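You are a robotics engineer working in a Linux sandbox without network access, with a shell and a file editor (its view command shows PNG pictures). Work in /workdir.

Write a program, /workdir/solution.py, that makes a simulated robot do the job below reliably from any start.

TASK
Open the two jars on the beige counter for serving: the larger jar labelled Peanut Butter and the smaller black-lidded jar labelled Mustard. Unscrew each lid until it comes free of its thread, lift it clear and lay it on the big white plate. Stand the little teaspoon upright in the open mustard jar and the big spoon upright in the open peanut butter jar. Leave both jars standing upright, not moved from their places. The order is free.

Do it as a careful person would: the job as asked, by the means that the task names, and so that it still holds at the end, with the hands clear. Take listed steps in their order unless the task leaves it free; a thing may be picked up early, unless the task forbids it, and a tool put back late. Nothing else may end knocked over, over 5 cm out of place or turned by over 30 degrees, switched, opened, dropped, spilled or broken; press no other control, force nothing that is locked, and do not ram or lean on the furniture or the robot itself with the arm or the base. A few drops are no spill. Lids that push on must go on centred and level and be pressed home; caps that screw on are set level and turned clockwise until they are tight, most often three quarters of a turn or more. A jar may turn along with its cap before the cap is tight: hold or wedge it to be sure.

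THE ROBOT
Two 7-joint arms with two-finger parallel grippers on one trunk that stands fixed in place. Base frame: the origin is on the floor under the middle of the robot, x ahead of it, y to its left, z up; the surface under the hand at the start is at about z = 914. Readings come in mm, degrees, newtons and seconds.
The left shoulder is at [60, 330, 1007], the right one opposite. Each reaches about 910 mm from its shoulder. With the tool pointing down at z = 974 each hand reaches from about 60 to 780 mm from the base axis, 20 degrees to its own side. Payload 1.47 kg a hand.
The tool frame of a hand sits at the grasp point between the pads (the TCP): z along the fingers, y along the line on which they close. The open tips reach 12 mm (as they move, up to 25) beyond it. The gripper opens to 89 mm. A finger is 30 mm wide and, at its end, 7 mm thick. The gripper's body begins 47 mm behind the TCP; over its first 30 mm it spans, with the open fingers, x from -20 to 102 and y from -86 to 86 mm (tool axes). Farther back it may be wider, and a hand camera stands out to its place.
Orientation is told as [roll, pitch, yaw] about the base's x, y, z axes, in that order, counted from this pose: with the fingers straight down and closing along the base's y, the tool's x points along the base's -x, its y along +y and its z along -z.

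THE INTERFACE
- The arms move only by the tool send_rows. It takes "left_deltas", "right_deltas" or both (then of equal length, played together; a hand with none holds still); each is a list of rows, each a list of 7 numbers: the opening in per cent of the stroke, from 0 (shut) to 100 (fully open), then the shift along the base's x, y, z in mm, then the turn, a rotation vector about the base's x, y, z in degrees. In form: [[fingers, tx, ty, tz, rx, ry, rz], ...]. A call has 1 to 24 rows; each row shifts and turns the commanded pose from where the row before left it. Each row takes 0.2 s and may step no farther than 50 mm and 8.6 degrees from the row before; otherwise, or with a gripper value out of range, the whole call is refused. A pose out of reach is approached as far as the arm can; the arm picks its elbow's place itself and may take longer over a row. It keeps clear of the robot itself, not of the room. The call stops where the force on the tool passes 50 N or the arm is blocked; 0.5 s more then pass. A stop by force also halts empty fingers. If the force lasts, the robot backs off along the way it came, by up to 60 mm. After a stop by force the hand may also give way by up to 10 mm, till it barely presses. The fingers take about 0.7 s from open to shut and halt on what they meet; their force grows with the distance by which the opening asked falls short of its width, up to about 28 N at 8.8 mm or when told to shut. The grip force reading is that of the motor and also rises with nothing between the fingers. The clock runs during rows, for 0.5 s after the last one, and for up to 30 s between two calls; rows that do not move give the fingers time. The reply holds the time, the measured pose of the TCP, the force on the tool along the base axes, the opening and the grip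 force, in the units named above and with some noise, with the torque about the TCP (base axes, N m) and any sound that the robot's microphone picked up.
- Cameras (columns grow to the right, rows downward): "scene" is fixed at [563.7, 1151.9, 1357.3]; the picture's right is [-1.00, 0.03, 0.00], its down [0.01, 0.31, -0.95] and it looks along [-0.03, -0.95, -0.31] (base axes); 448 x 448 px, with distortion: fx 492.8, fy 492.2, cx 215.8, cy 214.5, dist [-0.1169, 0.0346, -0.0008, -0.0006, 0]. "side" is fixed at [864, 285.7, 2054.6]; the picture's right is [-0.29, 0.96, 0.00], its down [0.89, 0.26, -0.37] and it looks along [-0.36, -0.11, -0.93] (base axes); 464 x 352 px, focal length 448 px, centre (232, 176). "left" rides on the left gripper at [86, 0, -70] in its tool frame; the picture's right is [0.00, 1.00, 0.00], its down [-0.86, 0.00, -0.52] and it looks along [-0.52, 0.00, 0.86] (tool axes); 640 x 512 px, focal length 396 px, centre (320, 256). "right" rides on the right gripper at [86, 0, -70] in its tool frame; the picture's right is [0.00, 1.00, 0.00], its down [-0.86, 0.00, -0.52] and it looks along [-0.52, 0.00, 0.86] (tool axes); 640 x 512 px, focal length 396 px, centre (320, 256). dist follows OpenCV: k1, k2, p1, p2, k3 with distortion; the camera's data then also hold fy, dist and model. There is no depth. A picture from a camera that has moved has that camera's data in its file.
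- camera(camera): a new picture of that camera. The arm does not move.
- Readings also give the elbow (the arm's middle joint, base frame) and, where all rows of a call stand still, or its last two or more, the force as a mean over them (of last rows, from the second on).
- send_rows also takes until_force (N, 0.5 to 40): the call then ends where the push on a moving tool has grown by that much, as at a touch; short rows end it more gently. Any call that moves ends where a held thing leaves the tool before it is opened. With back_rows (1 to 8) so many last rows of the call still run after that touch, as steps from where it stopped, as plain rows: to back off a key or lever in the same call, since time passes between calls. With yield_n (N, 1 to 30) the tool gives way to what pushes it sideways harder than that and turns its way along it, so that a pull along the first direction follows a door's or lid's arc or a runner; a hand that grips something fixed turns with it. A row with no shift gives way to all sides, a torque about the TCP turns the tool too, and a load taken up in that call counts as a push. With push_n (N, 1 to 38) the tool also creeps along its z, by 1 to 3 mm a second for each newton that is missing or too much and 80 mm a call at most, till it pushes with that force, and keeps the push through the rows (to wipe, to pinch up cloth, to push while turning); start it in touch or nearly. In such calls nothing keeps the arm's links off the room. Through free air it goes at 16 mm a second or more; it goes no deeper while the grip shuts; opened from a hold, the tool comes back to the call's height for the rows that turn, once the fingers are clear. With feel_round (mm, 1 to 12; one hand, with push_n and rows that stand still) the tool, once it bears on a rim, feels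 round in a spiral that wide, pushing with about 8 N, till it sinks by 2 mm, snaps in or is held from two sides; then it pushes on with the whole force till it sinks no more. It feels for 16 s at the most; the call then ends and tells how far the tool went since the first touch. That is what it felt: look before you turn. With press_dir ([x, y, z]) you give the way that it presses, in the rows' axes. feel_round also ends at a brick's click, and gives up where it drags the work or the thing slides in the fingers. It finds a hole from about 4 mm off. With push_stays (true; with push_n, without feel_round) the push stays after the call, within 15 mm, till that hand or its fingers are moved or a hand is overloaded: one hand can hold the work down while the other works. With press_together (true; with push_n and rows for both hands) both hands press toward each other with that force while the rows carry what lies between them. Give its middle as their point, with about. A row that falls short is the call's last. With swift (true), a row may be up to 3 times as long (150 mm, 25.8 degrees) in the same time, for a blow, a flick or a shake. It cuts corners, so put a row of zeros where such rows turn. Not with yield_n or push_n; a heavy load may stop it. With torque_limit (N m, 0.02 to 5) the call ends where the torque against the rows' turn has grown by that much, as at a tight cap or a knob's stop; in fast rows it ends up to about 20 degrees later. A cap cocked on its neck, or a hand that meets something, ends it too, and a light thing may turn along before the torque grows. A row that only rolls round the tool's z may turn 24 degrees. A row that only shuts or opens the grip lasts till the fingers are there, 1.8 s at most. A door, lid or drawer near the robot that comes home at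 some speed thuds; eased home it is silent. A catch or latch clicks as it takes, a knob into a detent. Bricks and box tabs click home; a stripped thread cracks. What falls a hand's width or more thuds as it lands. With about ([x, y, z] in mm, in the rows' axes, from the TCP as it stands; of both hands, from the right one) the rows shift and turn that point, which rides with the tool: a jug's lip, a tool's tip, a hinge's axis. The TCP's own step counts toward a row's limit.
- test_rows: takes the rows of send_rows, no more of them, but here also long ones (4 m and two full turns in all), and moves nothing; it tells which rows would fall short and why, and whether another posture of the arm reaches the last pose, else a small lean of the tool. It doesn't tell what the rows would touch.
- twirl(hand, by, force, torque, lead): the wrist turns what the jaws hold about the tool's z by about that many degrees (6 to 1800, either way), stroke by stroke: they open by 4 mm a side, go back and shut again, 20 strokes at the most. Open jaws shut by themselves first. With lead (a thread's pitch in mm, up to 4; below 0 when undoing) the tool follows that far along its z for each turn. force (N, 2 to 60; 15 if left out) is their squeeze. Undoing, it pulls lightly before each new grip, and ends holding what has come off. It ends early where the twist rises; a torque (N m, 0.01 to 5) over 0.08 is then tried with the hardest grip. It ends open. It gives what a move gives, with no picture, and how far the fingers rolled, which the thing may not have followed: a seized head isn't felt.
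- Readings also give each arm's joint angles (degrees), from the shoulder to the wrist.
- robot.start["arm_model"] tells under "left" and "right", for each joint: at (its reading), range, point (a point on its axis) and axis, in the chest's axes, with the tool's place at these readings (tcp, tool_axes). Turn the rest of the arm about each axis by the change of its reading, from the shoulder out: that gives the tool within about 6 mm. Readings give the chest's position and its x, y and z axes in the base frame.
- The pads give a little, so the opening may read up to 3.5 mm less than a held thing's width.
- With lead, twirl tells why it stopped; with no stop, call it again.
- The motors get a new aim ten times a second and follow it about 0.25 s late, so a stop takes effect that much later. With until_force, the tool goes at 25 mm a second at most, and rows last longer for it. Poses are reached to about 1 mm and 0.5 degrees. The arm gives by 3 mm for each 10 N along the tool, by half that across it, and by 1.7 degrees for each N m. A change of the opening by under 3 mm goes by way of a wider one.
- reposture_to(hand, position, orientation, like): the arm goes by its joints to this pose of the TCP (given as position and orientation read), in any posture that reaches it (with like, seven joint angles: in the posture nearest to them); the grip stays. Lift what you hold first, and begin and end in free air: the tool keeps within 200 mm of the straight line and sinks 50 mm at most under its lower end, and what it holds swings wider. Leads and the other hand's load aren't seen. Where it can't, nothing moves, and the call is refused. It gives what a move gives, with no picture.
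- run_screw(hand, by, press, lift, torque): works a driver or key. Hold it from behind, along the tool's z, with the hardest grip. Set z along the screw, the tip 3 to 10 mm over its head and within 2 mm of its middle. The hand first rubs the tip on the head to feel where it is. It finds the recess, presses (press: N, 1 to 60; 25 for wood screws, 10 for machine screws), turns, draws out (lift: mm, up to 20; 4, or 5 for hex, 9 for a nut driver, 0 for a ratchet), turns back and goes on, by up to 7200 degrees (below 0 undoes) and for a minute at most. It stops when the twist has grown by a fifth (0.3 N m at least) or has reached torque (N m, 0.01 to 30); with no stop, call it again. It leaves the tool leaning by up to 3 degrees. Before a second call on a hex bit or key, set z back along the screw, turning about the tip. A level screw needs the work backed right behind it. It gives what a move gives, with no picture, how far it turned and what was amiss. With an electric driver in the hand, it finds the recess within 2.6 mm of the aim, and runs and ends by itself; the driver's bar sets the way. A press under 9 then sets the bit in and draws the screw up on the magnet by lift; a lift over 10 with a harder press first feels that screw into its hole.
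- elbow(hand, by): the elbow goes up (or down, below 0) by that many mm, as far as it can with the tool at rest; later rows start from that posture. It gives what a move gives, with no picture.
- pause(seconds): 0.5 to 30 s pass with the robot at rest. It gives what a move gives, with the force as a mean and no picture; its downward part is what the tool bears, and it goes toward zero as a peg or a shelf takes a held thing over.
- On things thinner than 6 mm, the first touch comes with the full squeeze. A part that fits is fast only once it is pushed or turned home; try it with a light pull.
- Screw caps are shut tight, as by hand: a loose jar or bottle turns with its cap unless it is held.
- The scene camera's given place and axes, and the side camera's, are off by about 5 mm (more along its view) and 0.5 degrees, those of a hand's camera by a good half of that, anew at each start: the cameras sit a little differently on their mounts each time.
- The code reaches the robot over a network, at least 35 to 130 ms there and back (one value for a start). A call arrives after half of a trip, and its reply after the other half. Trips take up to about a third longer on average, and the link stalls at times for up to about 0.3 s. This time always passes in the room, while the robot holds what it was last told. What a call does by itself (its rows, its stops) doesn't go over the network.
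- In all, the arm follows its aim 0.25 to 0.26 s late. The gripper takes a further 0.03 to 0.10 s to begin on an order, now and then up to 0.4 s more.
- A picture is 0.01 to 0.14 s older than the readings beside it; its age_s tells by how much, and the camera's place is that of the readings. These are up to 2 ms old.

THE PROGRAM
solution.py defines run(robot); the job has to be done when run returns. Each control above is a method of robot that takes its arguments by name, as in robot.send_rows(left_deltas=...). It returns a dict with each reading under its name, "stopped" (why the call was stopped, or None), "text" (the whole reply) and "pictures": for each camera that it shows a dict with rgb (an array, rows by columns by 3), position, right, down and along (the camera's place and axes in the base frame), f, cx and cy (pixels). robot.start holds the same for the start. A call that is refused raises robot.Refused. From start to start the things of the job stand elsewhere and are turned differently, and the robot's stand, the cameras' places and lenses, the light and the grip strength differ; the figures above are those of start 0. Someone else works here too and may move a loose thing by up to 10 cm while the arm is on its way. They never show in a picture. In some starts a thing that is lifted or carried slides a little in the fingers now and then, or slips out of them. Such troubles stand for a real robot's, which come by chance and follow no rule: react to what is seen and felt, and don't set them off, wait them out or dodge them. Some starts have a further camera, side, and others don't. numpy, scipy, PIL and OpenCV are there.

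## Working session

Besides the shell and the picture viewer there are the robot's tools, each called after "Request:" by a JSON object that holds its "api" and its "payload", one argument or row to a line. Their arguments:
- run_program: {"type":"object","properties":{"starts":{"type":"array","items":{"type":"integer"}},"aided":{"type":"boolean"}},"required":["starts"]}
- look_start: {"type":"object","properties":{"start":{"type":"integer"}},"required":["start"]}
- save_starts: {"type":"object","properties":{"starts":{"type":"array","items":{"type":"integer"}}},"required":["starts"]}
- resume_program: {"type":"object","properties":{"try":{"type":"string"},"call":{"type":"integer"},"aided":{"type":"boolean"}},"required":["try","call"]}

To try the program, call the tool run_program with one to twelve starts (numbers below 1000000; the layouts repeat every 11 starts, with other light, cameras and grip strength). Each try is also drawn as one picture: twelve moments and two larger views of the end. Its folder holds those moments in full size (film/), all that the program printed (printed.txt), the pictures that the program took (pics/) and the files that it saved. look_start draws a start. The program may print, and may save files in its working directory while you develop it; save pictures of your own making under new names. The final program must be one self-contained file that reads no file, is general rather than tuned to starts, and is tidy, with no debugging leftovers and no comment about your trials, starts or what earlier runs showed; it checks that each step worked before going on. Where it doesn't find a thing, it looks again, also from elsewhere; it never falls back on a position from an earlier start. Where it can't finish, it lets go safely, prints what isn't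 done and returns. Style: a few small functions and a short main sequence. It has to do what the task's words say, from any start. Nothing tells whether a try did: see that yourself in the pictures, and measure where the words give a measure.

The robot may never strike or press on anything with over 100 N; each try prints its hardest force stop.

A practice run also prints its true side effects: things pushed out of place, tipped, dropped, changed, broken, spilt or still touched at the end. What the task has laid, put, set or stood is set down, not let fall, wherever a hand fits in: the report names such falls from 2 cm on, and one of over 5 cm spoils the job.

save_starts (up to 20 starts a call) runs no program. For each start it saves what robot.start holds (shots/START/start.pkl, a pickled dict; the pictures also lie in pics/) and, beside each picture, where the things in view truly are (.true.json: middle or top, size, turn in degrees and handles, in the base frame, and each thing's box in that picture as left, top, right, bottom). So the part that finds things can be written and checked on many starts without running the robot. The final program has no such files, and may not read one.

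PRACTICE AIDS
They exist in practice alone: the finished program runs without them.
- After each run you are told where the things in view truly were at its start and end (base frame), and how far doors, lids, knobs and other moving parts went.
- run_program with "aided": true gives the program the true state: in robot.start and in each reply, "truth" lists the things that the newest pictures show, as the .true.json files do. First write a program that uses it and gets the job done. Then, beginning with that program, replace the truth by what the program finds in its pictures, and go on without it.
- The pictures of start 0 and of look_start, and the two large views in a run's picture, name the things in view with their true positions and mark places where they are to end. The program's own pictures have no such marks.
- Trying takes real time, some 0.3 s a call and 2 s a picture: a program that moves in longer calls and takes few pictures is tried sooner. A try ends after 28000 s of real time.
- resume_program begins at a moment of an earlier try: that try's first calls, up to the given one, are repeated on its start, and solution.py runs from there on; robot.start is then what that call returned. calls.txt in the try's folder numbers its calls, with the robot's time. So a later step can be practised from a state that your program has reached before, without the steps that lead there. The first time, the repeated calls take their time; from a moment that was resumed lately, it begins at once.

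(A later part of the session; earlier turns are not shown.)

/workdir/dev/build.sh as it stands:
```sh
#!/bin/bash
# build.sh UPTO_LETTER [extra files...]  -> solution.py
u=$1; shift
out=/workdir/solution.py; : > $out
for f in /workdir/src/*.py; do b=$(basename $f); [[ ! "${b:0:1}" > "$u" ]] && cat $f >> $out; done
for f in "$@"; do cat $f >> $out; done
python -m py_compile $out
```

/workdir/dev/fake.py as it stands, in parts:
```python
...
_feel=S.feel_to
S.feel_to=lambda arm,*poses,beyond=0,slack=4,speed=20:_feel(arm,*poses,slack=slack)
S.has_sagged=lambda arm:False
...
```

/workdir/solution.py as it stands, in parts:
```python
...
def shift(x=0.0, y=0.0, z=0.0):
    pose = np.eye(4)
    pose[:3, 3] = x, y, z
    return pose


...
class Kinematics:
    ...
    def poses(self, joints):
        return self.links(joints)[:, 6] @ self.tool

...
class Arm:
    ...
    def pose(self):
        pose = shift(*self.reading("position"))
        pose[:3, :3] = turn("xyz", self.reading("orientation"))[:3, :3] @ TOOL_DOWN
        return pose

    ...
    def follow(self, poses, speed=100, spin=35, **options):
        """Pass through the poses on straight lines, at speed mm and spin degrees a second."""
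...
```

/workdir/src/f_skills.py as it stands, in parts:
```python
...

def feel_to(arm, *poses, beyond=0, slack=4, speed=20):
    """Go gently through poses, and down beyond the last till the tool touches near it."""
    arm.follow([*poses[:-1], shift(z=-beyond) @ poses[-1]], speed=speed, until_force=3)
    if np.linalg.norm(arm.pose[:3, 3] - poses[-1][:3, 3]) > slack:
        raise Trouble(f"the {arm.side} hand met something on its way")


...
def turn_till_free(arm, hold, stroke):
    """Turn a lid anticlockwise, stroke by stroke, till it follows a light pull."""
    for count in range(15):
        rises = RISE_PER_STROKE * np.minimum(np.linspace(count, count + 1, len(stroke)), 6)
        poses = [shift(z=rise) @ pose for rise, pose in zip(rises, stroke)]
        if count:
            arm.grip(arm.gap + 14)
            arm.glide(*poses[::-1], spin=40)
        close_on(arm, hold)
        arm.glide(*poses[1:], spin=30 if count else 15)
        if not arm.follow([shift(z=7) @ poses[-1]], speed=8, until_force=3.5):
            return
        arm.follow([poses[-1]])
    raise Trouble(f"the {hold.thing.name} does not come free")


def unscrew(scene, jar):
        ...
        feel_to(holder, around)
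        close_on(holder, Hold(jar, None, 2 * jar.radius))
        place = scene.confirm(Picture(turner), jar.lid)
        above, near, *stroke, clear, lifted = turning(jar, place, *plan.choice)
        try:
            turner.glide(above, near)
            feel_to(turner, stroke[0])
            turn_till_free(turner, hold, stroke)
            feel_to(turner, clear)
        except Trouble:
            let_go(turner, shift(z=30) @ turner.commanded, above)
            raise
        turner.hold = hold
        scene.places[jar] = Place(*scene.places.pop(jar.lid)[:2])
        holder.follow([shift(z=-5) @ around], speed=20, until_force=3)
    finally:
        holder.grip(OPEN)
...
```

Request:
{"api": "resume_program", "payload": {
  "try": "054_start410",
  "call": 119,
  "aided": true
}}

```text
start 410: the program crashed; ended at 216 s after 0 calls; force stops 0; side effects: peanut butter jar is still touched; peanut butter jar/cap is still touched; picture: runs/056_start410/film.png
truly, at the start (base frame, mm): peanut butter jar middle [547.0, 302.0, 969.0], turned -29.0 degrees; dinner plate middle [797.0, 179.0, 926.0], turned 81.0 degrees; mustard jar middle [642.0, -176.0, 957.0], turned -12.0 degrees; teaspoon middle [419.0, -318.0, 921.0], turned 35.0 degrees; spoon middle [517.0, 549.0, 923.0], turned 10.0 degrees; lid middle [547.0, 302.0, 1017.0], turned -29.0 degrees; lid middle [642.0, -176.0, 997.0], turned -12.0 degrees
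truly, at the end (base frame, mm): peanut butter jar middle [545.0, 301.0, 969.0], turned -29.0 degrees; dinner plate middle [797.0, 179.0, 926.0], turned 81.0 degrees; mustard jar middle [641.0, -176.0, 957.0], turned -11.0 degrees; teaspoon middle [419.0, -318.0, 921.0], turned 35.0 degrees; spoon middle [517.0, 549.0, 923.0], turned 10.0 degrees; lid middle [546.0, 300.0, 1026.0], turned -88.0 degrees; utensil drawer middle [586.0, 112.0, 751.0], slid to 0.0 (shut 0.0, open 380.0); lid middle [837.0, 196.0, 927.0], turned -12.0 degrees; cutlery drawer middle [586.0, 622.0, 751.0], slid to 0.0 (shut 0.0, open 380.0)
truly, parts that move: utensil drawer slides from 0 (shut) to 380 (open) mm: 0 at the start, 0 to 0 on the way, 0 at the end; towel drawer slides from 0 (shut) to 380 (open) mm: 0 at the start, 0 to 0 on the way, 0 at the end; cutlery drawer slides from 0 (shut) to 380 (open) mm: 0 at the start, 0 to 0 on the way, 0 at the end
time: 215.8
left_position: [544.7, 302.3, 1039.3]
left_orientation: [-0.1, 30.0, 120.1]
left_wrist_force: [-2.2, 0.4, 0.2]
left_moment: [-0.01, 0.04, 0.0]
left_finger_gap: 72.6
left_finger_force: 27.6
left_joint angles: [-14.4, -8.3, 6.1, 120.2, 33.3, 60.4, -82.9]
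left_elbow: [69.7, 326.0, 1305.0]
right_position: [546.4, 295.6, 975.7]
right_orientation: [0.1, 79.9, -79.7]
right_wrist_force: [2.2, -0.2, -0.5]
right_moment: [0.04, -0.04, -0.07]
right_finger_gap: 76.6
right_finger_force: 28.2
right_joint angles: [24.3, 53.9, 27.3, 68.0, 76.5, 47.6, -116.8]
right_elbow: [291.4, -197.8, 1142.9]
left joints allow a turn about the tool's z of: [90.0, -260.0]
chest position: [-0.2, 0.1, 1007.0]
chest axes: [[1.0, 0.0, 0.0], [0.0, 1.0, 0.0], [0.0, 0.0, 1.0]]
stopped in row 5 (left hand): the force on the tool changed by as much as was asked; the commanded pose now lies on the row's line, as far along as the tool got
Traceback (most recent call last):
  File "solution.py", line 1601, in run
    print(robot.start['text']); print([(t['name'], t['yaw'], t['tilt'], t['centre']) for t in robot.start.get('truth', [])])
                                                   ~^^^^^^^
KeyError: 'yaw'
```

```bash
cd /workdir; dev/build.sh g; cat runs/056*/printed.txt | tr -s ' ' | cut -c1-400 | head -70
```

```text
time: 215.8
left_position: [544.7, 302.3, 1039.3]
left_orientation: [-0.1, 30.0, 120.1]
left_wrist_force: [-2.2, 0.4, 0.2]
left_moment: [-0.01, 0.04, 0.0]
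left_finger_gap: 72.6
left_finger_force: 27.6
left_joint angles: [-14.4, -8.3, 6.1, 120.2, 33.3, 60.4, -82.9]
left_elbow: [69.7, 326.0, 1305.0]
right_position: [546.4, 295.6, 975.7]
right_orientation: [0.1, 79.9, -79.7]
right_wrist_force: [2.2, -0.2, -0.5]
right_moment: [0.04, -0.04, -0.07]
right_finger_gap: 76.6
right_finger_force: 28.2
right_joint angles: [24.3, 53.9, 27.3, 68.0, 76.5, 47.6, -116.8]
right_elbow: [291.4, -197.8, 1142.9]
left joints allow a turn about the tool's z of: [90.0, -260.0]
chest position: [-0.2, 0.1, 1007.0]
chest axes: [[1.0, 0.0, 0.0], [0.0, 1.0, 0.0], [0.0, 0.0, 1.0]]
stopped in row 5 (left hand): the force on the tool changed by as much as was asked; the commanded pose now lies on the row's line, as far along as the tool got
Traceback (most recent call last):
 File "solution.py", line 1601, in run
 print(robot.start['text']); print([(t['name'], t['yaw'], t['tilt'], t['centre']) for t in robot.start.get('truth', [])])
 ~^^^^^^^
KeyError: 'yaw'
```

```bash
cd /workdir; python - <<'E'
p='src/f_skills.py'; s=open(p).read()
def sub(a,b):
    global s
    assert s.count(a)==1,a; s=s.replace(a,b)
sub('''        if not arm.follow([shift(z=7) @ poses[-1]], speed=8, until_force=3.5):
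            return
''','''        seated = arm.pose[2, 3]
        arm.follow([shift(z=7) @ poses[-1]], speed=8, until_force=3.5)
        if arm.pose[2, 3] > seated + 2.5:
            return
''')
sub('feel_to(turner, clear)','feel_to(turner, clear, force=7)')
sub('slack=4, speed=20):','slack=4, speed=20, force=3):')
sub('speed=speed, until_force=3)','speed=speed, until_force=force)')
open(p,'w').write(s)
E
dev/build.sh g; diff bak/solution_054.py solution.py; grep -B1 "S 5 0 0" runs/055_start410/printed.txt | tr -s ' ' | cut -c1-45; awk '{printf "%s:%s:%s ", $1,$2,substr($4,1,3)}' runs/054_start409/calls.txt | cut -c1-4200
```

```text
1036c1036
< def feel_to(arm, *poses, beyond=0, slack=4, speed=20):
---
> def feel_to(arm, *poses, beyond=0, slack=4, speed=20, force=3):
1038c1038
<     arm.follow([*poses[:-1], shift(z=-beyond) @ poses[-1]], speed=speed, until_force=3)
---
>     arm.follow([*poses[:-1], shift(z=-beyond) @ poses[-1]], speed=speed, until_force=force)
1184c1184,1186
<         if not arm.follow([shift(z=7) @ poses[-1]], speed=8, until_force=3.5):
---
>         seated = arm.pose[2, 3]
>         arm.follow([shift(z=7) @ poses[-1]], speed=8, until_force=3.5)
>         if arm.pose[2, 3] > seated + 2.5:
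1208c1210
<             feel_to(turner, clear)
---
>             feel_to(turner, clear, force=7)
 S 21 0 59 [ 630.4 -170. 1016.8] gap 49.8 27.
 S 5 0 0 stop [ 630.8 -170.2 1016.8] gap 49.8
--
 S 12 0 59 [ 629.9 -169.7 1018.7] gap 50.5 27
 S 5 0 0 stop [ 630.2 -169.2 1019. ] gap 50.5
--
 S 12 0 59 [ 631.9 -170.7 1018.9] gap 50.5 28
 S 5 0 0 stop [ 631.6 -171.2 1019.6] gap 50.5
--
 S 12 0 59 [ 630.5 -170.1 1020.3] gap 49.9 27
 S 5 0 0 stop [ 630.4 -170.3 1022. ] gap 49.9
--
 S 12 0 59 [ 629.9 -169. 1021.1] gap 50.9 28.
 S 5 0 0 [ 629.4 -170.2 1026.4] gap 50.9 27.5
--
 S 22 0 60 [ 545.1 303.9 1032.2] gap 73.4 27.
 S 5 0 0 stop [ 545.3 303.8 1032.3] gap 73.4 
--
 S 12 0 60 [ 545.3 303.5 1033.1] gap 72.8 28.
 S 5 0 0 stop [ 544.7 303.6 1033.1] gap 72.8 
--
 S 12 0 60 [ 544. 302.8 1033.4] gap 73.1 27.5
 S 5 0 0 stop [ 544. 303. 1033.4] gap 73.1 28
--
 S 12 0 60 [ 544.5 302.7 1035.1] gap 73.4 27.
 S 5 0 0 stop [ 543.9 303.2 1035.1] gap 73.4 
--
 S 12 0 60 [ 544.5 303.1 1034.7] gap 72.9 27.
 S 5 0 0 [ 544.8 302.7 1041.9] gap 72.9 28.4 
1:1.1:pau 2:2.1:pau 3:5.3:rep 4:6.0:sen 5:7.1:pau 6:7.1:cam 7:9.8:rep 8:11.9:rep 9:12.9:pau 10:13.0:cam 11:15.3:rep 12:16.4:pau 13:16.4:cam 14:18.8:rep 15:19.9:pau 16:19.9:cam 17:23.1:rep 18:24.1:pau 19:24.1:cam 20:25.7:rep 21:26.8:pau 22:26.8:cam 23:50.8:rep 24:53.0:rep 25:54.6:rep 26:56.9:rep 27:58.0:pau 28:58.0:cam 29:59.3:sen 30:63.6:sen 31:64.8:sen 32:65.8:pau 33:65.9:cam 34:68.5:sen 35:70.7:sen 36:72.3:sen 37:77.1:sen 38:78.8:sen 39:79.5:sen 40:80.5:sen 41:83.0:sen 42:84.6:sen 43:87.6:sen 44:88.9:sen 45:89.6:sen 46:90.5:sen 47:92.9:sen 48:94.5:sen 49:97.5:sen 50:98.8:sen 51:99.5:sen 52:100.5:sen 53:102.8:sen 54:104.5:sen 55:107.5:sen 56:108.8:sen 57:109.5:sen 58:110.5:sen 59:112.8:sen 60:114.3:sen 61:117.2:sen 62:118.8:sen 63:120.3:sen 64:121.3:sen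 65:122.4:sen 66:124.4:sen 67:125.3:sen 68:126.7:rep 69:127.7:pau 70:127.8:cam 71:129.3:sen 72:132.0:sen 73:132.9:sen 74:134.7:sen 75:135.6:sen 76:136.7:pau 77:136.7:cam 78:143.3:rep 79:144.9:rep 80:146.2:rep 81:147.6:rep 82:149.5:rep 83:150.9:rep 84:152.9:rep 85:155.4:sen 86:156.4:pau 87:157.5:pau 88:159.0:rep 89:161.4:rep 90:162.5:pau 91:162.5:cam 92:164.7:rep 93:166.7:rep 94:167.7:pau 95:167.8:cam 96:170.0:rep 97:171.0:pau 98:171.0:cam 99:173.2:rep 100:174.2:pau 101:174.3:cam 102:177.0:rep 103:178.0:pau 104:178.1:cam 105:180.2:rep 106:181.2:pau 107:181.3:cam 108:197.0:rep 109:198.1:pau 110:199.1:pau 111:202.0:rep 112:203.1:pau 113:203.1:cam 114:205.9:rep 115:206.9:pau 116:207.2:cam 117:209.4:rep 118:210.5:pau 119:210.5:cam 120:212.7:rep 121:213.8:pau 122:213.8:cam 123:216.2:rep 124:217.3:pau 125:217.3:cam 126:218.7:rep 127:219.8:pau 128:219.8:cam 129:251.5:rep 130:253.1:rep 131:255.7:rep 132:258.3:rep 133:260.8:rep 134:262.7:rep 135:263.8:pau 136:263.8:cam 137:265.1:sen 138:269.4:sen 139:270.9:sen 140:271.9:pau 141:272.0:cam 142:274.7:sen 143:277.0:sen 144:278.6:sen 145:283.6:sen 146:284.7:sen 147:285.5:sen 148:286.4:sen 149:288.8:sen 150:290.4:sen 151:293.4:sen 152:294.6:sen 153:295.4:sen 154:296.3:sen 155:298.6:sen 156:300.1:sen 157:303.0:sen 158:304.4:sen 159:305.1:sen 160:306.1:sen 161:308.4:sen 162:310.1:sen 163:313.0:sen 164:314.3:sen 165:315.1:sen 166:316.2:sen 167:318.6:sen 168:320.0:sen 169:322.9:sen 170:324.5:sen 171:326.0:sen 172:327.0:sen 173:327.9:sen 174:329.9:sen 175:330.6:sen 176:362.2:rep 177:364.4:rep 178:367.4:rep 179:369.2:rep 180:372.0:rep 181:374.7:rep 182:375.8:pau 183:375.8:cam 184:377.5:sen 185:380.0:sen 186:380.9:sen 187:382.8:sen 188:383.6:sen 189:384.6:pau 190:384.6:cam 191:389.1:rep 192:390.2:pau 193:391.2:pau 194:395.1:rep 195:396.1:pau 196:396.2:cam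 197:397.9:rep 198:399.3:rep 199:400.7:rep 200:402.9:rep 201:403.9:pau 202:404.0:cam 203:406.2:rep 204:407.2:pau 205:407.3:cam 206:410.3:rep 207:411.3:pau 208:411.4:cam 209:414.1:rep 210:415.1:pau 211:415.2:cam 212:416.6:rep 213:417.6:pau 214:417.7:cam 215:440.5:rep 216:441.5:pau 217:441.6:cam 218:446.8:rep 219:447.8:pau 220:447.8:cam 221:449.4:sen 222:450.9:sen 223:451.9:pau 224:452.7:sen 225:455.2:sen 226:456.2:sen 227:457.1:sen 228:459.3:sen 229:460.4:pau 230:460.4:cam 231:464.9:rep 232:466.0:pau 233:466.0:cam 234:468.2:sen 235:469.2:pau 236:470.0:sen 237:475.3:sen 238:480.3:sen 239:484.3:sen 240:485.3:pau 241:486.3:sen 242:487.2:sen 243:489.0:sen 244:490.3:sen 245:491.4:pau 246:491.4:cam 247:494.0:rep 248:495.1:pau 249:495.1:cam 250:501.7:rep 251:502.7:pau 252:502.8:cam 253:504.1:sen 254:505.5:sen 255:506.5:pau 256:507.3:sen 257:509.8:sen 258:510.9:sen 259:512.9:sen 260:513.9:pau 261:514.0:cam 262:517.8:rep 263:519.5:rep 264:522.0:rep 265:523.0:pau 266:523.1:cam 267:524.9:sen 268:525.9:pau 269:531.4:sen 270:536.8:sen 271:537.9:sen 272:541.8:sen 273:542.9:pau 274:543.8:sen 275:544.8:sen 276:546.5:sen 277:547.6:sen 278:548.7:pau 279:548.7:cam 280:550.1:pau 281:551.1:pau 282:554.3:rep 283:555.3:pau 284:555.4:cam 285:557.5:rep 286:558.5:pau 287:558.5:cam 288:560.8:rep 289:561.8:pau 290:561.9:cam 291:564.2:rep 292:565.2:pau 293:565.3:cam 294:568.1:rep 295:569.1:pau 296:569.1:cam 297:570.6:rep 298:571.6:pau 299:571.7:cam 300:588.8:rep 301:591.1:rep 302:592.6:rep 
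```

View /workdir/runs/054_start409/film.png

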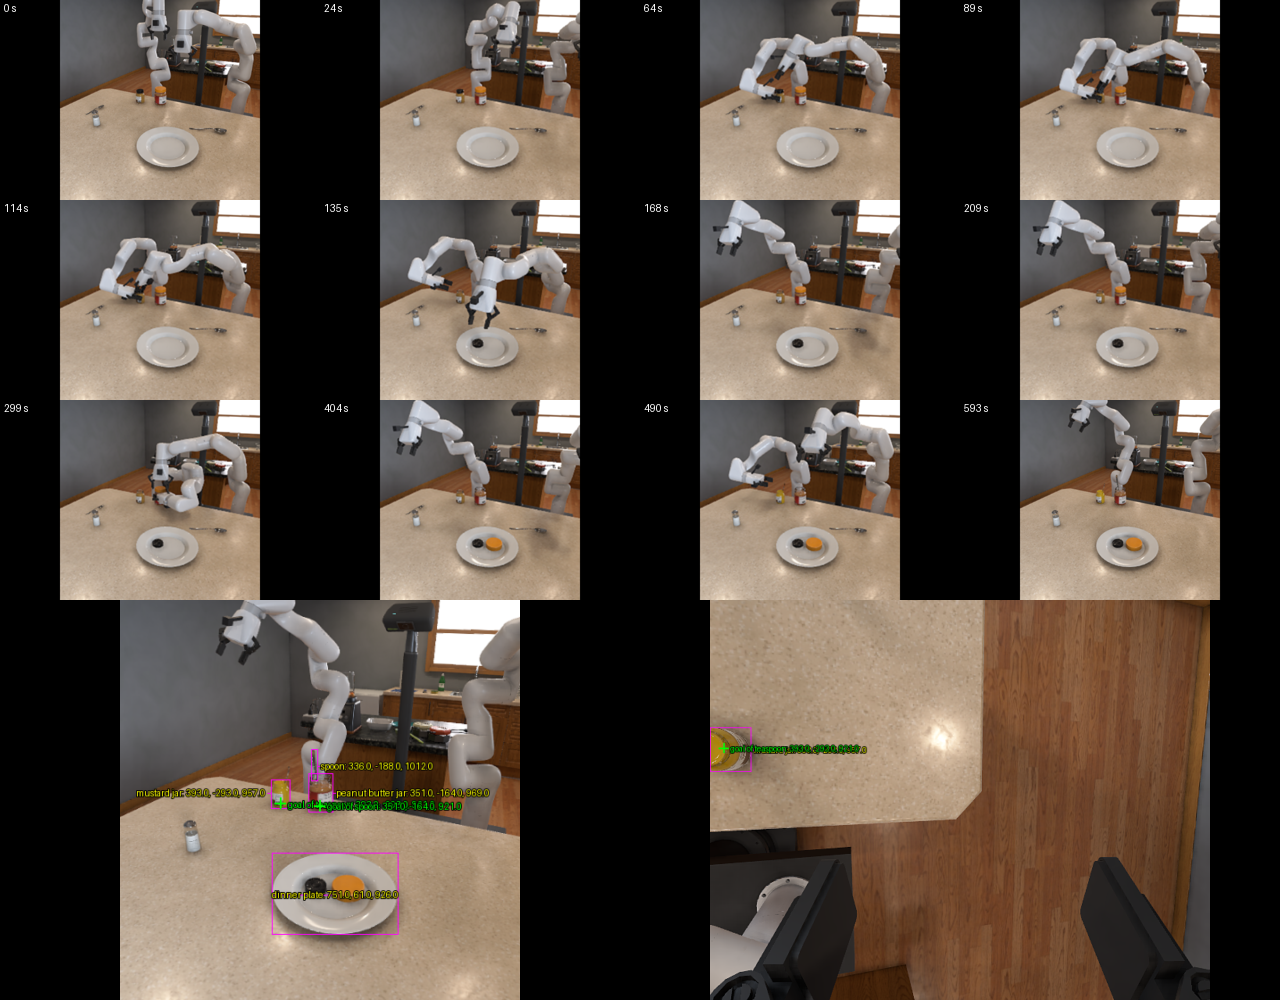

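```bash
cd /workdir; export OMP_NUM_THREADS=1 OPENBLAS_NUM_THREADS=1; python - <<'E'
p='src/f_skills.py'; s=open(p).read()
a='''        arm.follow([shift(z=7) @ poses[-1]], speed=8, until_force=3.5)
        if arm.pose[2, 3] > seated + 2.5:
'''
assert s.count(a)==1
s=s.replace(a,'''        stopped = arm.follow([shift(z=7) @ poses[-1]], speed=8, until_force=3.5)
        if not stopped or arm.pose[2, 3] > seated + 3.5:
''')
open(p,'w').write(s)
E
sed -i 's/slack=4,speed=20:_feel/slack=4,speed=20,force=3:_feel/' dev/fake.py
dev/build.sh g; awk 'length>100' solution.py; diff bak/solution_054.py solution.py; python dev/fake.py 7; cp solution.py bak/solution_057.py
```

```text
1036c1036
< def feel_to(arm, *poses, beyond=0, slack=4, speed=20):
---
> def feel_to(arm, *poses, beyond=0, slack=4, speed=20, force=3):
1038c1038
<     arm.follow([*poses[:-1], shift(z=-beyond) @ poses[-1]], speed=speed, until_force=3)
---
>     arm.follow([*poses[:-1], shift(z=-beyond) @ poses[-1]], speed=speed, until_force=force)
1184c1184,1186
<         if not arm.follow([shift(z=7) @ poses[-1]], speed=8, until_force=3.5):
---
>         seated = arm.pose[2, 3]
>         stopped = arm.follow([shift(z=7) @ poses[-1]], speed=8, until_force=3.5)
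>         if not stopped or arm.pose[2, 3] > seated + 3.5:
1208c1210
<             feel_to(turner, clear)
---
>             feel_to(turner, clear, force=7)
seed 7 lids [True, True] spoons 2 time 280 calls 163 cpu 20 armroom 16 limit 32  high 153 ['<right [330, 70.0, 1.0] merit -14.0', '<left [45, -94.0, 0.0] merit -15.3'] aside 0 shift 1 {}
```

Request:
{"api": "run_program", "payload": {
  "starts": [500,501,502,503,504,505,506,507,508,509,510]
}}

```text
start 500: the program ran to its end; ended at 666 s after 386 calls; force stops 0; side effects: none; picture: runs/057_start500/film.png
truly, at the start (base frame, mm): peanut butter jar middle [531.0, 279.0, 969.0], turned 26.0 degrees; dinner plate middle [629.0, 58.0, 926.0], turned 178.0 degrees; mustard jar middle [455.0, -295.0, 957.0], turned -136.0 degrees; teaspoon middle [618.0, -211.0, 921.0], turned 37.0 degrees; spoon middle [772.0, 266.0, 923.0], turned -168.0 degrees; lid middle [455.0, -295.0, 997.0], turned -136.0 degrees; lid middle [531.0, 279.0, 1017.0], turned 26.0 degrees
truly, at the end (base frame, mm): peanut butter jar middle [531.0, 277.0, 969.0], turned 26.0 degrees; dinner plate middle [629.0, 58.0, 926.0], turned 178.0 degrees; mustard jar middle [455.0, -293.0, 957.0], turned -136.0 degrees; teaspoon middle [459.0, -307.0, 986.0], turned 105.0 degrees; spoon middle [537.0, 250.0, 1011.0], turned 107.0 degrees
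Trouble: the teaspoon has slid in the fingers
Trouble: the right hand did not get through: stopped in row 7 (right hand): the held thing left the tool; the commanded pose is now the measured one
Trouble: the right hand did not get through: stopped in row 7 (right hand): the held thing left the tool; the commanded pose is now the measured one
The job is done.

start 501: the program ran to its end; ended at 565 s after 312 calls; force stops 0; side effects: none; picture: runs/057_start501/film.png
truly, at the start (base frame, mm): peanut butter jar middle [511.0, 193.0, 969.0], turned -5.0 degrees; dinner plate middle [728.0, 90.0, 926.0], turned 173.0 degrees; mustard jar middle [452.0, -124.0, 957.0], turned -133.0 degrees; teaspoon middle [708.0, -306.0, 921.0], turned 76.0 degrees; spoon middle [555.0, 311.0, 923.0], turned -18.0 degrees; lid middle [511.0, 193.0, 1017.0], turned -5.0 degrees; lid middle [452.0, -124.0, 997.0], turned -133.0 degrees
truly, at the end (base frame, mm): peanut butter jar middle [511.0, 192.0, 969.0], turned -4.0 degrees; dinner plate middle [728.0, 90.0, 926.0], turned 173.0 degrees; mustard jar middle [452.0, -121.0, 957.0], turned -133.0 degrees; teaspoon middle [459.0, -132.0, 988.0], turned 120.0 degrees; spoon middle [525.0, 217.0, 1011.0], turned -121.0 degrees
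truly, parts that move: utensil drawer slides from 0 (shut) to 380 (open) mm: 0 at the start, 0 to 0 on the way, 0 at the end
Trouble: the left arm took another posture than was planned
Trouble: the right arm was stopped: stopped (right hand): the held thing left the tool; the commanded pose is now the measured one
Trouble: the teaspoon has slid in the fingers
The job is done.

start 502: the program ran to its end; ended at 467 s after 256 calls; force stops 0; side effects: none; picture: runs/057_start502/film.png
truly, at the start (base frame, mm): peanut butter jar middle [399.0, 120.0, 969.0], turned 19.0 degrees; dinner plate middle [759.0, 125.0, 926.0], turned 85.0 degrees; mustard jar middle [385.0, -58.0, 957.0], turned 2.0 degrees; teaspoon middle [572.0, -247.0, 921.0], turned -25.0 degrees; spoon middle [788.0, 434.0, 923.0], turned 14.0 degrees; lid middle [399.0, 120.0, 1017.0], turned 19.0 degrees; lid middle [385.0, -58.0, 997.0], turned 2.0 degrees
truly, at the end (base frame, mm): peanut butter jar middle [398.0, 119.0, 969.0], turned 19.0 degrees; dinner plate middle [759.0, 125.0, 926.0], turned 85.0 degrees; mustard jar middle [383.0, -55.0, 957.0], turned 2.0 degrees; teaspoon middle [397.0, -63.0, 987.0], turned 150.0 degrees; spoon middle [422.0, 134.0, 1011.0], turned -149.0 degrees
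truly, parts that move: utensil drawer slides from 0 (shut) to 380 (open) mm: 0 at the start, 0 to 0 on the way, 0 at the end
The job is done.

start 503: the program ran to its end; ended at 615 s after 360 calls; force stops 0; side effects: none; picture: runs/057_start503/film.png
truly, at the start (base frame, mm): peanut butter jar middle [601.0, -205.0, 969.0], turned -135.0 degrees; dinner plate middle [681.0, 91.0, 926.0], turned 8.0 degrees; mustard jar middle [473.0, -172.0, 957.0], turned -168.0 degrees; teaspoon middle [446.0, -499.0, 921.0], turned 150.0 degrees; spoon middle [611.0, 340.0, 923.0], turned -24.0 degrees; lid middle [473.0, -172.0, 997.0], turned -168.0 degrees; lid middle [601.0, -205.0, 1017.0], turned -135.0 degrees
truly, at the end (base frame, mm): peanut butter jar middle [600.0, -206.0, 969.0], turned -135.0 degrees; dinner plate middle [683.0, 90.0, 926.0], turned 8.0 degrees; mustard jar middle [472.0, -174.0, 957.0], turned -167.0 degrees; teaspoon middle [480.0, -188.0, 987.0], turned 127.0 degrees; spoon middle [600.0, -178.0, 1011.0], turned -75.0 degrees
Trouble: the right arm was stopped: stopped (right hand): the held thing left the tool; the commanded pose is now the measured one
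Trouble: the right hand has no proper hold of the teaspoon
Trouble: the left arm was stopped: stopped (left hand): the held thing left the tool; the commanded pose is now the measured one
The job is done.

start 504: the program ran to its end; ended at 466 s after 274 calls; force stops 0; side effects: none; picture: runs/057_start504/film.png
truly, at the start (base frame, mm): peanut butter jar middle [377.0, 4.0, 969.0], turned 139.0 degrees; dinner plate middle [822.0, 30.0, 926.0], turned -90.0 degrees; mustard jar middle [585.0, -318.0, 957.0], turned 150.0 degrees; teaspoon middle [685.0, -426.0, 921.0], turned 16.0 degrees; spoon middle [522.0, 292.0, 923.0], turned -129.0 degrees; lid middle [377.0, 4.0, 1017.0], turned 139.0 degrees
truly, at the end (base frame, mm): peanut butter jar middle [378.0, 5.0, 969.0], turned 141.0 degrees; dinner plate middle [822.0, 30.0, 926.0], turned -90.0 degrees; mustard jar middle [585.0, -320.0, 957.0], turned 150.0 degrees; teaspoon middle [588.0, -335.0, 986.0], turned 104.0 degrees; spoon middle [406.0, 12.0, 1012.0], turned -164.0 degrees
Trouble: the left hand did not get through: stopped in row 7 (left hand): the held thing left the tool; the commanded pose is now the measured one
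The job is done.

start 505: the program ran to its end; ended at 531 s after 300 calls; force stops 0; side effects: none; picture: runs/057_start505/film.png
truly, at the start (base frame, mm): peanut butter jar middle [486.0, 204.0, 969.0], turned -17.0 degrees; dinner plate middle [807.0, -20.0, 926.0], turned -90.0 degrees; mustard jar middle [367.0, -151.0, 957.0], turned -129.0 degrees; teaspoon middle [732.0, -381.0, 921.0], turned 168.0 degrees; spoon middle [640.0, 327.0, 923.0], turned 54.0 degrees; lid middle [367.0, -151.0, 997.0], turned -129.0 degrees; lid middle [486.0, 204.0, 1017.0], turned -17.0 degrees
truly, at the end (base frame, mm): peanut butter jar middle [488.0, 202.0, 969.0], turned -17.0 degrees; dinner plate middle [807.0, -20.0, 926.0], turned -90.0 degrees; mustard jar middle [367.0, -149.0, 957.0], turned -129.0 degrees; teaspoon middle [376.0, -163.0, 987.0], turned 133.0 degrees; spoon middle [473.0, 177.0, 1012.0], turned 58.0 degrees
truly, parts that move: utensil drawer slides from 0 (shut) to 380 (open) mm: 0 at the start, 0 to 0 on the way, 0 at the end; towel drawer slides from 0 (shut) to 380 (open) mm: 0 at the start, 0 to 0 on the way, 0 at the end; cutlery drawer slides from 0 (shut) to 380 (open) mm: 0 at the start, 0 to 0 on the way, 0 at the end
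Trouble: the left hand did not get through: stopped in row 7 (left hand): the held thing left the tool; the commanded pose is now the measured one
The job is done.

start 506: the program ran to its end; ended at 511 s after 290 calls; force stops 0; side effects: none; picture: runs/057_start506/film.png
truly, at the start (base frame, mm): peanut butter jar middle [521.0, 149.0, 969.0], turned -130.0 degrees; dinner plate middle [736.0, 91.0, 926.0], turned 0.0 degrees; mustard jar middle [407.0, -148.0, 957.0], turned 129.0 degrees; teaspoon middle [487.0, -46.0, 921.0], turned 21.0 degrees; spoon middle [629.0, 481.0, 923.0], turned 67.0 degrees; lid middle [407.0, -148.0, 997.0], turned 129.0 degrees; lid middle [521.0, 149.0, 1017.0], turned -130.0 degrees; salt shaker middle [682.0, -200.0, 958.0], turned -90.0 degrees
truly, at the end (base frame, mm): peanut butter jar middle [522.0, 150.0, 969.0], turned -130.0 degrees; dinner plate middle [736.0, 91.0, 926.0], turned 0.0 degrees; mustard jar middle [407.0, -147.0, 957.0], turned 130.0 degrees; teaspoon middle [418.0, -152.0, 985.0], turned -166.0 degrees; spoon middle [522.0, 122.0, 1011.0], turned 90.0 degrees
truly, parts that move: towel drawer slides from 0 (shut) to 380 (open) mm: 0 at the start, 0 to 0 on the way, 0 at the end; utensil drawer slides from 0 (shut) to 380 (open) mm: 0 at the start, 0 to 0 on the way, 0 at the end
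Trouble: the left hand did not get through: stopped in row 6 (left hand): the held thing left the tool; the commanded pose is now the measured one
The job is done.

start 507: the program ran to its end; ended at 482 s after 289 calls; force stops 0; side effects: none; picture: runs/057_start507/film.png
truly, at the start (base frame, mm): peanut butter jar middle [651.0, 298.0, 969.0], turned 156.0 degrees; dinner plate middle [689.0, 30.0, 926.0], turned -110.0 degrees; mustard jar middle [423.0, -221.0, 957.0], turned 7.0 degrees; teaspoon middle [565.0, -275.0, 921.0], turned 46.0 degrees; spoon middle [801.0, 497.0, 923.0], turned -90.0 degrees; lid middle [423.0, -221.0, 997.0], turned 6.0 degrees; lid middle [651.0, 298.0, 1017.0], turned 156.0 degrees
truly, at the end (base frame, mm): peanut butter jar middle [652.0, 297.0, 969.0], turned 157.0 degrees; dinner plate middle [689.0, 30.0, 926.0], turned -110.0 degrees; mustard jar middle [423.0, -219.0, 957.0], turned 7.0 degrees; teaspoon middle [427.0, -234.0, 987.0], turned 120.0 degrees; spoon middle [659.0, 325.0, 1012.0], turned -106.0 degrees
Trouble: the right hand did not get through: stopped in row 7 (right hand): the held thing left the tool; the commanded pose is now the measured one
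The job is done.

start 508: the program ran to its end; ended at 499 s after 286 calls; force stops 0; side effects: none; picture: runs/057_start508/film.png
truly, at the start (base frame, mm): peanut butter jar middle [351.0, -162.0, 969.0], turned 34.0 degrees; dinner plate middle [751.0, 63.0, 926.0], turned 77.0 degrees; mustard jar middle [392.0, -295.0, 957.0], turned 21.0 degrees; teaspoon middle [630.0, -485.0, 921.0], turned 171.0 degrees; spoon middle [536.0, 195.0, 923.0], turned 104.0 degrees; lid middle [351.0, -162.0, 1017.0], turned 34.0 degrees; lid middle [392.0, -295.0, 997.0], turned 21.0 degrees
truly, at the end (base frame, mm): peanut butter jar middle [351.0, -161.0, 969.0], turned 34.0 degrees; dinner plate middle [751.0, 63.0, 926.0], turned 77.0 degrees; mustard jar middle [395.0, -293.0, 957.0], turned 21.0 degrees; teaspoon middle [390.0, -278.0, 987.0], turned -82.0 degrees; spoon middle [378.0, -167.0, 1011.0], turned 166.0 degrees
Trouble: the right hand has no proper hold of the teaspoon
The job is done.

start 509: the program ran to its end; ended at 439 s after 243 calls; force stops 0; side effects: none; picture: runs/057_start509/film.png
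truly, at the start (base frame, mm): peanut butter jar middle [547.0, 302.0, 969.0], turned -29.0 degrees; dinner plate middle [797.0, 179.0, 926.0], turned 81.0 degrees; mustard jar middle [642.0, -176.0, 957.0], turned -12.0 degrees; teaspoon middle [419.0, -318.0, 921.0], turned 35.0 degrees; spoon middle [517.0, 549.0, 923.0], turned 10.0 degrees; lid middle [642.0, -176.0, 997.0], turned -12.0 degrees; lid middle [547.0, 302.0, 1017.0], turned -29.0 degrees
truly, at the end (base frame, mm): peanut butter jar middle [546.0, 301.0, 969.0], turned -29.0 degrees; dinner plate middle [797.0, 179.0, 926.0], turned 81.0 degrees; mustard jar middle [640.0, -175.0, 957.0], turned -11.0 degrees; teaspoon middle [644.0, -190.0, 987.0], turned 103.0 degrees; spoon middle [560.0, 326.0, 1011.0], turned -127.0 degrees
The job is done.

start 510: the program ran to its end; ended at 383 s after 222 calls; force stops 0; side effects: none; picture: runs/057_start510/film.png
truly, at the start (base frame, mm): peanut butter jar middle [564.0, 266.0, 969.0], turned -27.0 degrees; dinner plate middle [879.0, 240.0, 926.0], turned 161.0 degrees; mustard jar middle [533.0, 101.0, 957.0], turned -16.0 degrees; teaspoon middle [573.0, -97.0, 921.0], turned 12.0 degrees; spoon middle [521.0, 456.0, 923.0], turned -90.0 degrees; lid middle [533.0, 101.0, 997.0], turned -16.0 degrees; lid middle [564.0, 266.0, 1017.0], turned -27.0 degrees
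truly, at the end (base frame, mm): peanut butter jar middle [565.0, 265.0, 969.0], turned -26.0 degrees; dinner plate middle [879.0, 240.0, 926.0], turned 161.0 degrees; mustard jar middle [533.0, 103.0, 957.0], turned -16.0 degrees; teaspoon middle [545.0, 115.0, 987.0], turned -140.0 degrees; spoon middle [580.0, 241.0, 1011.0], turned 116.0 degrees
truly, parts that move: utensil drawer slides from 0 (shut) to 380 (open) mm: 0 at the start, 0 to 0 on the way, 0 at the end; towel drawer slides from 0 (shut) to 380 (open) mm: 0 at the start, 0 to 0 on the way, 0 at the end
The job is done.
```

```bash
cd /workdir; cmp solution.py runs/057_start500/solution.py && echo same; python - <<'E'
from PIL import Image, ImageDraw
import glob
W=Image.new("RGB",(2000,1500))
for k,s in enumerate(range(500,511)):
    f=sorted(glob.glob(f"runs/057_start{s}/film/*.png"))[-1]
    im=Image.open(f).convert("RGB").crop((120,0,520,400)).resize((500,500),Image.LANCZOS); ImageDraw.Draw(im).text((5,5),str(s),fill=(255,0,0))
    W.paste(im,(k%4*500,k//4*500))
    L=[l.split() for l in open(f"runs/057_start{s}/calls.txt")]; n=''.join(l[3][0] for l in L)
    import re
    ev=[(m.start(),'UNSCREW%d'%((len(m[0])-4)//6)) for m in re.finditer('s{25,}',n)]+[(m.start(),'survey') for m in re.finditer('pp',n)]+[(m.start(),'stand') for m in re.finditer('csps{3,5}p(sp)*s{4}pc',n)]+[(m.start(),'layplate') for m in re.finditer('rpcs{5,6}pc',n)]
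    print(s,[f"{L[i][1]}:{e}" for i,e in sorted(ev)])
W.save("dev/end057.png")
E
```

```text
same
500 ['1.1:survey', '65.4:UNSCREW5', '135.8:layplate', '168.2:UNSCREW5', '233.8:layplate', '275.9:survey', '341.4:survey', '440.4:survey', '510.3:stand', '594.2:stand', '622.6:survey']
501 ['1.1:survey', '6.7:survey', '61.1:UNSCREW5', '121.4:layplate', '160.3:UNSCREW5', '232.0:layplate', '273.9:survey', '355.9:survey', '429.2:stand', '487.4:stand', '516.2:survey']
502 ['1.1:survey', '64.8:UNSCREW5', '128.1:layplate', '170.5:UNSCREW5', '244.7:layplate', '293.9:stand', '389.6:stand', '419.8:survey']
503 ['1.1:survey', '68.7:UNSCREW5', '133.7:layplate', '169.2:UNSCREW5', '236.8:layplate', '273.2:survey', '332.2:survey', '399.7:stand', '543.7:stand', '570.2:survey']
504 ['1.1:survey', '63.0:UNSCREW5', '128.6:layplate', '163.2:UNSCREW5', '240.7:layplate', '276.3:stand', '392.2:stand', '423.3:survey']
505 ['1.1:survey', '61.9:UNSCREW5', '130.8:layplate', '163.6:UNSCREW7', '249.0:layplate', '325.2:stand', '458.8:stand', '493.3:survey']
506 ['1.1:survey', '66.1:UNSCREW5', '126.6:layplate', '168.3:UNSCREW5', '235.7:layplate', '387.4:stand', '440.8:stand', '469.0:survey']
507 ['1.1:survey', '61.5:UNSCREW5', '120.4:layplate', '155.4:UNSCREW5', '218.7:layplate', '257.3:survey', '325.3:stand', '407.5:stand', '439.8:survey']
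508 ['1.1:survey', '66.7:UNSCREW5', '127.7:layplate', '165.3:UNSCREW5', '237.1:layplate', '273.2:survey', '372.1:stand', '424.6:stand', '453.7:survey']
509 ['1.1:survey', '61.8:UNSCREW5', '128.6:layplate', '165.3:UNSCREW5', '231.7:layplate', '302.8:stand', '365.2:stand', '395.8:survey']
510 ['1.1:survey', '54.1:UNSCREW5', '115.1:layplate', '148.2:UNSCREW5', '213.9:layplate', '258.2:stand', '313.0:stand', '340.3:survey']
```

View /workdir/dev/end057.png

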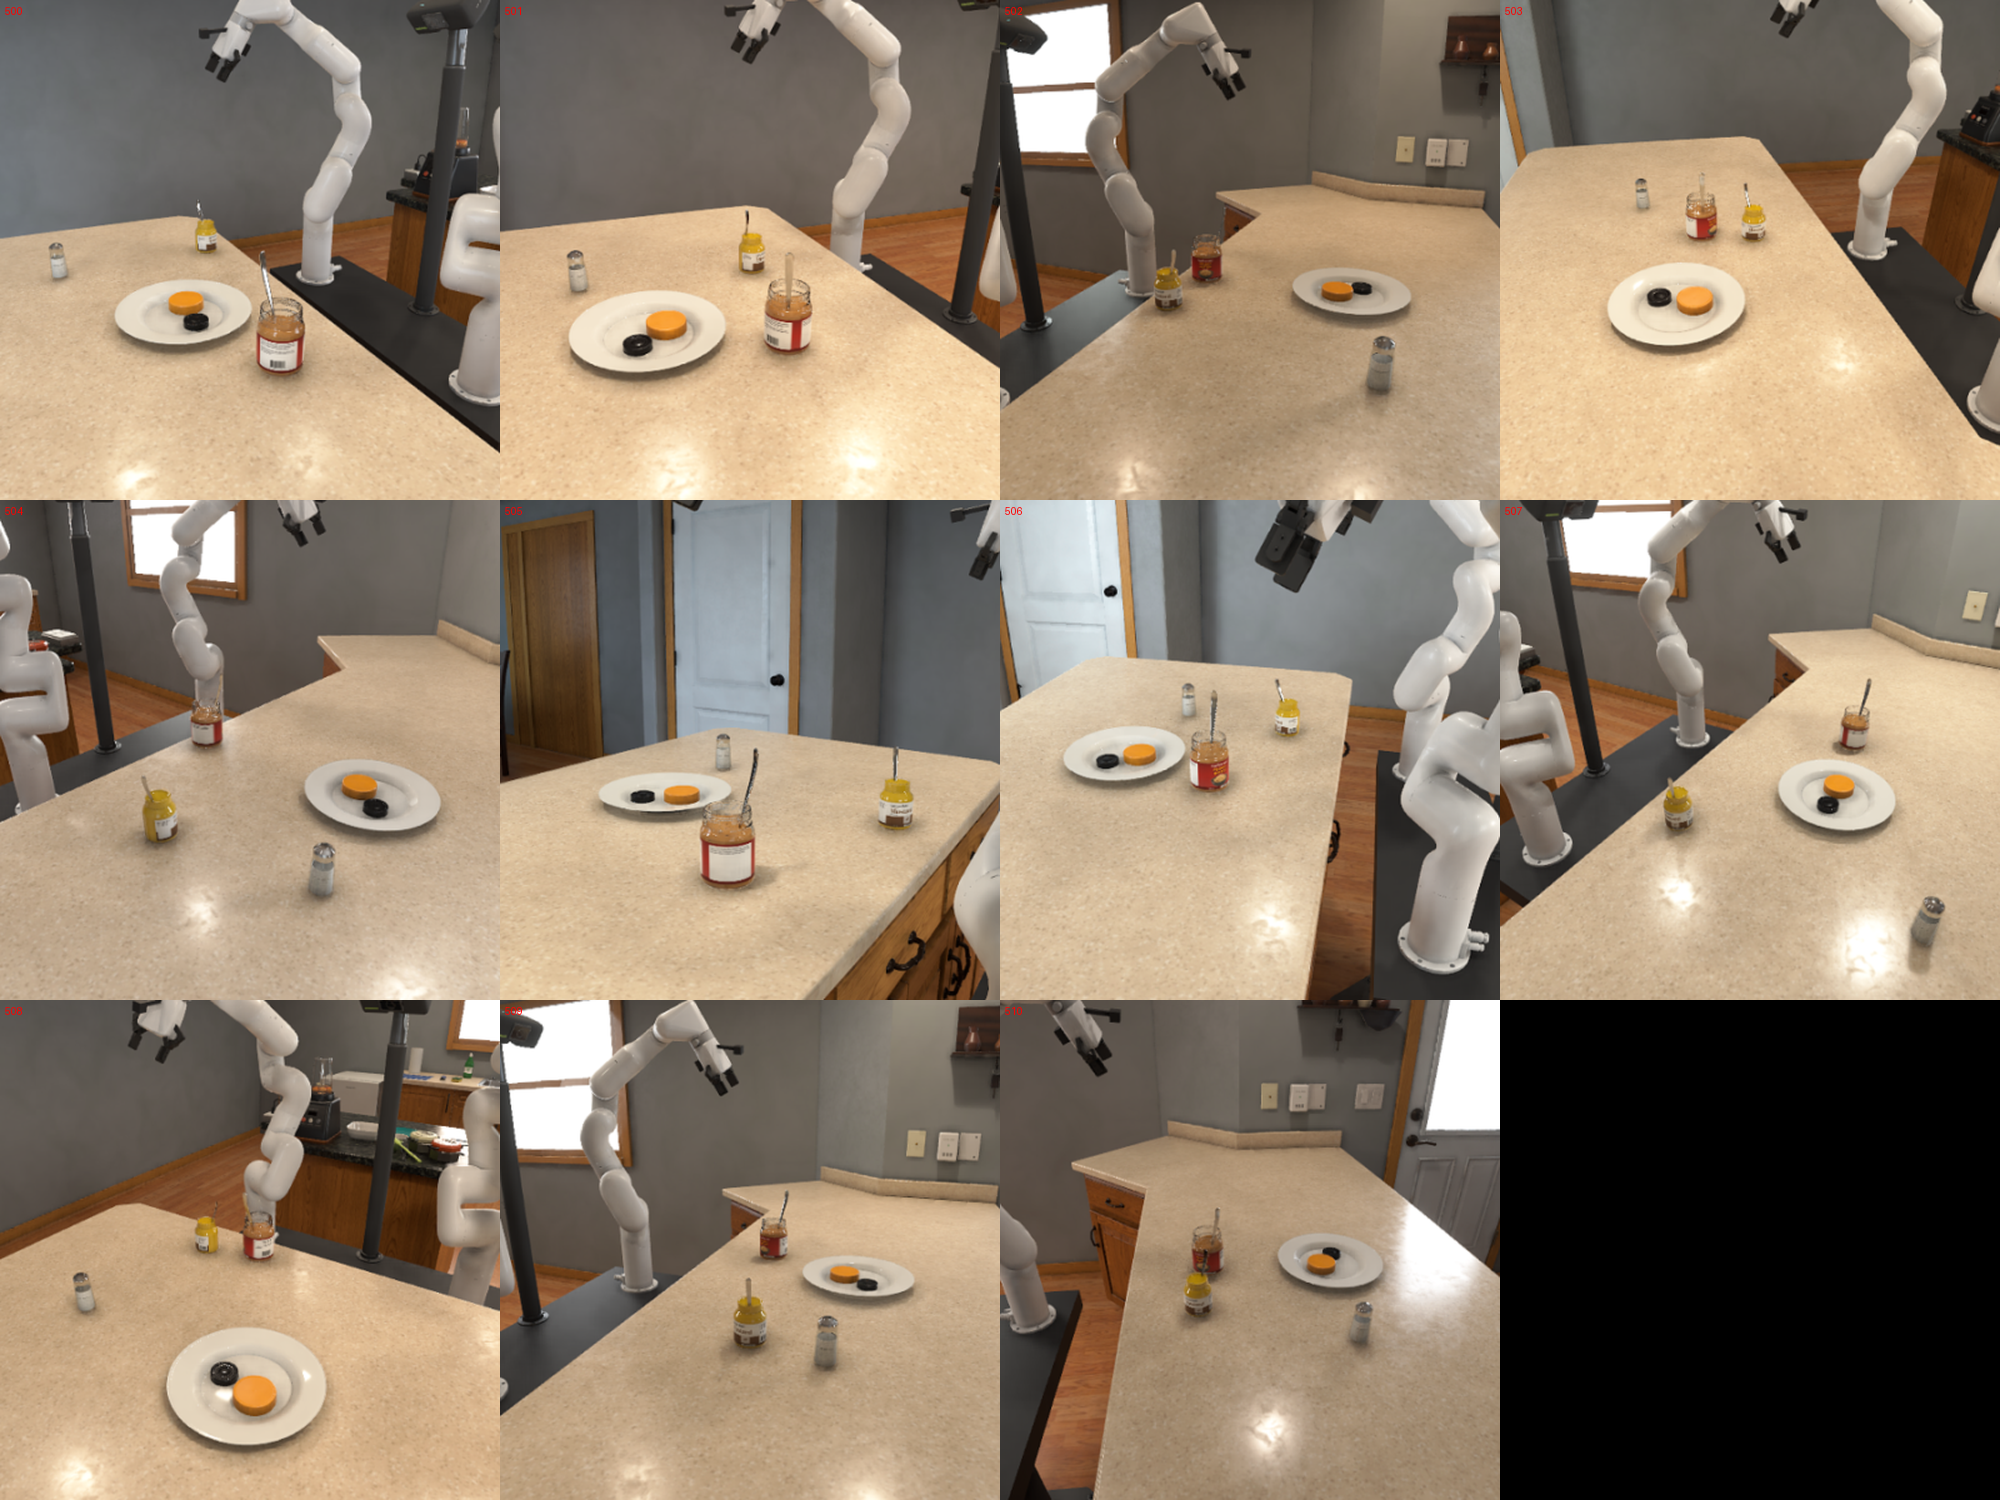

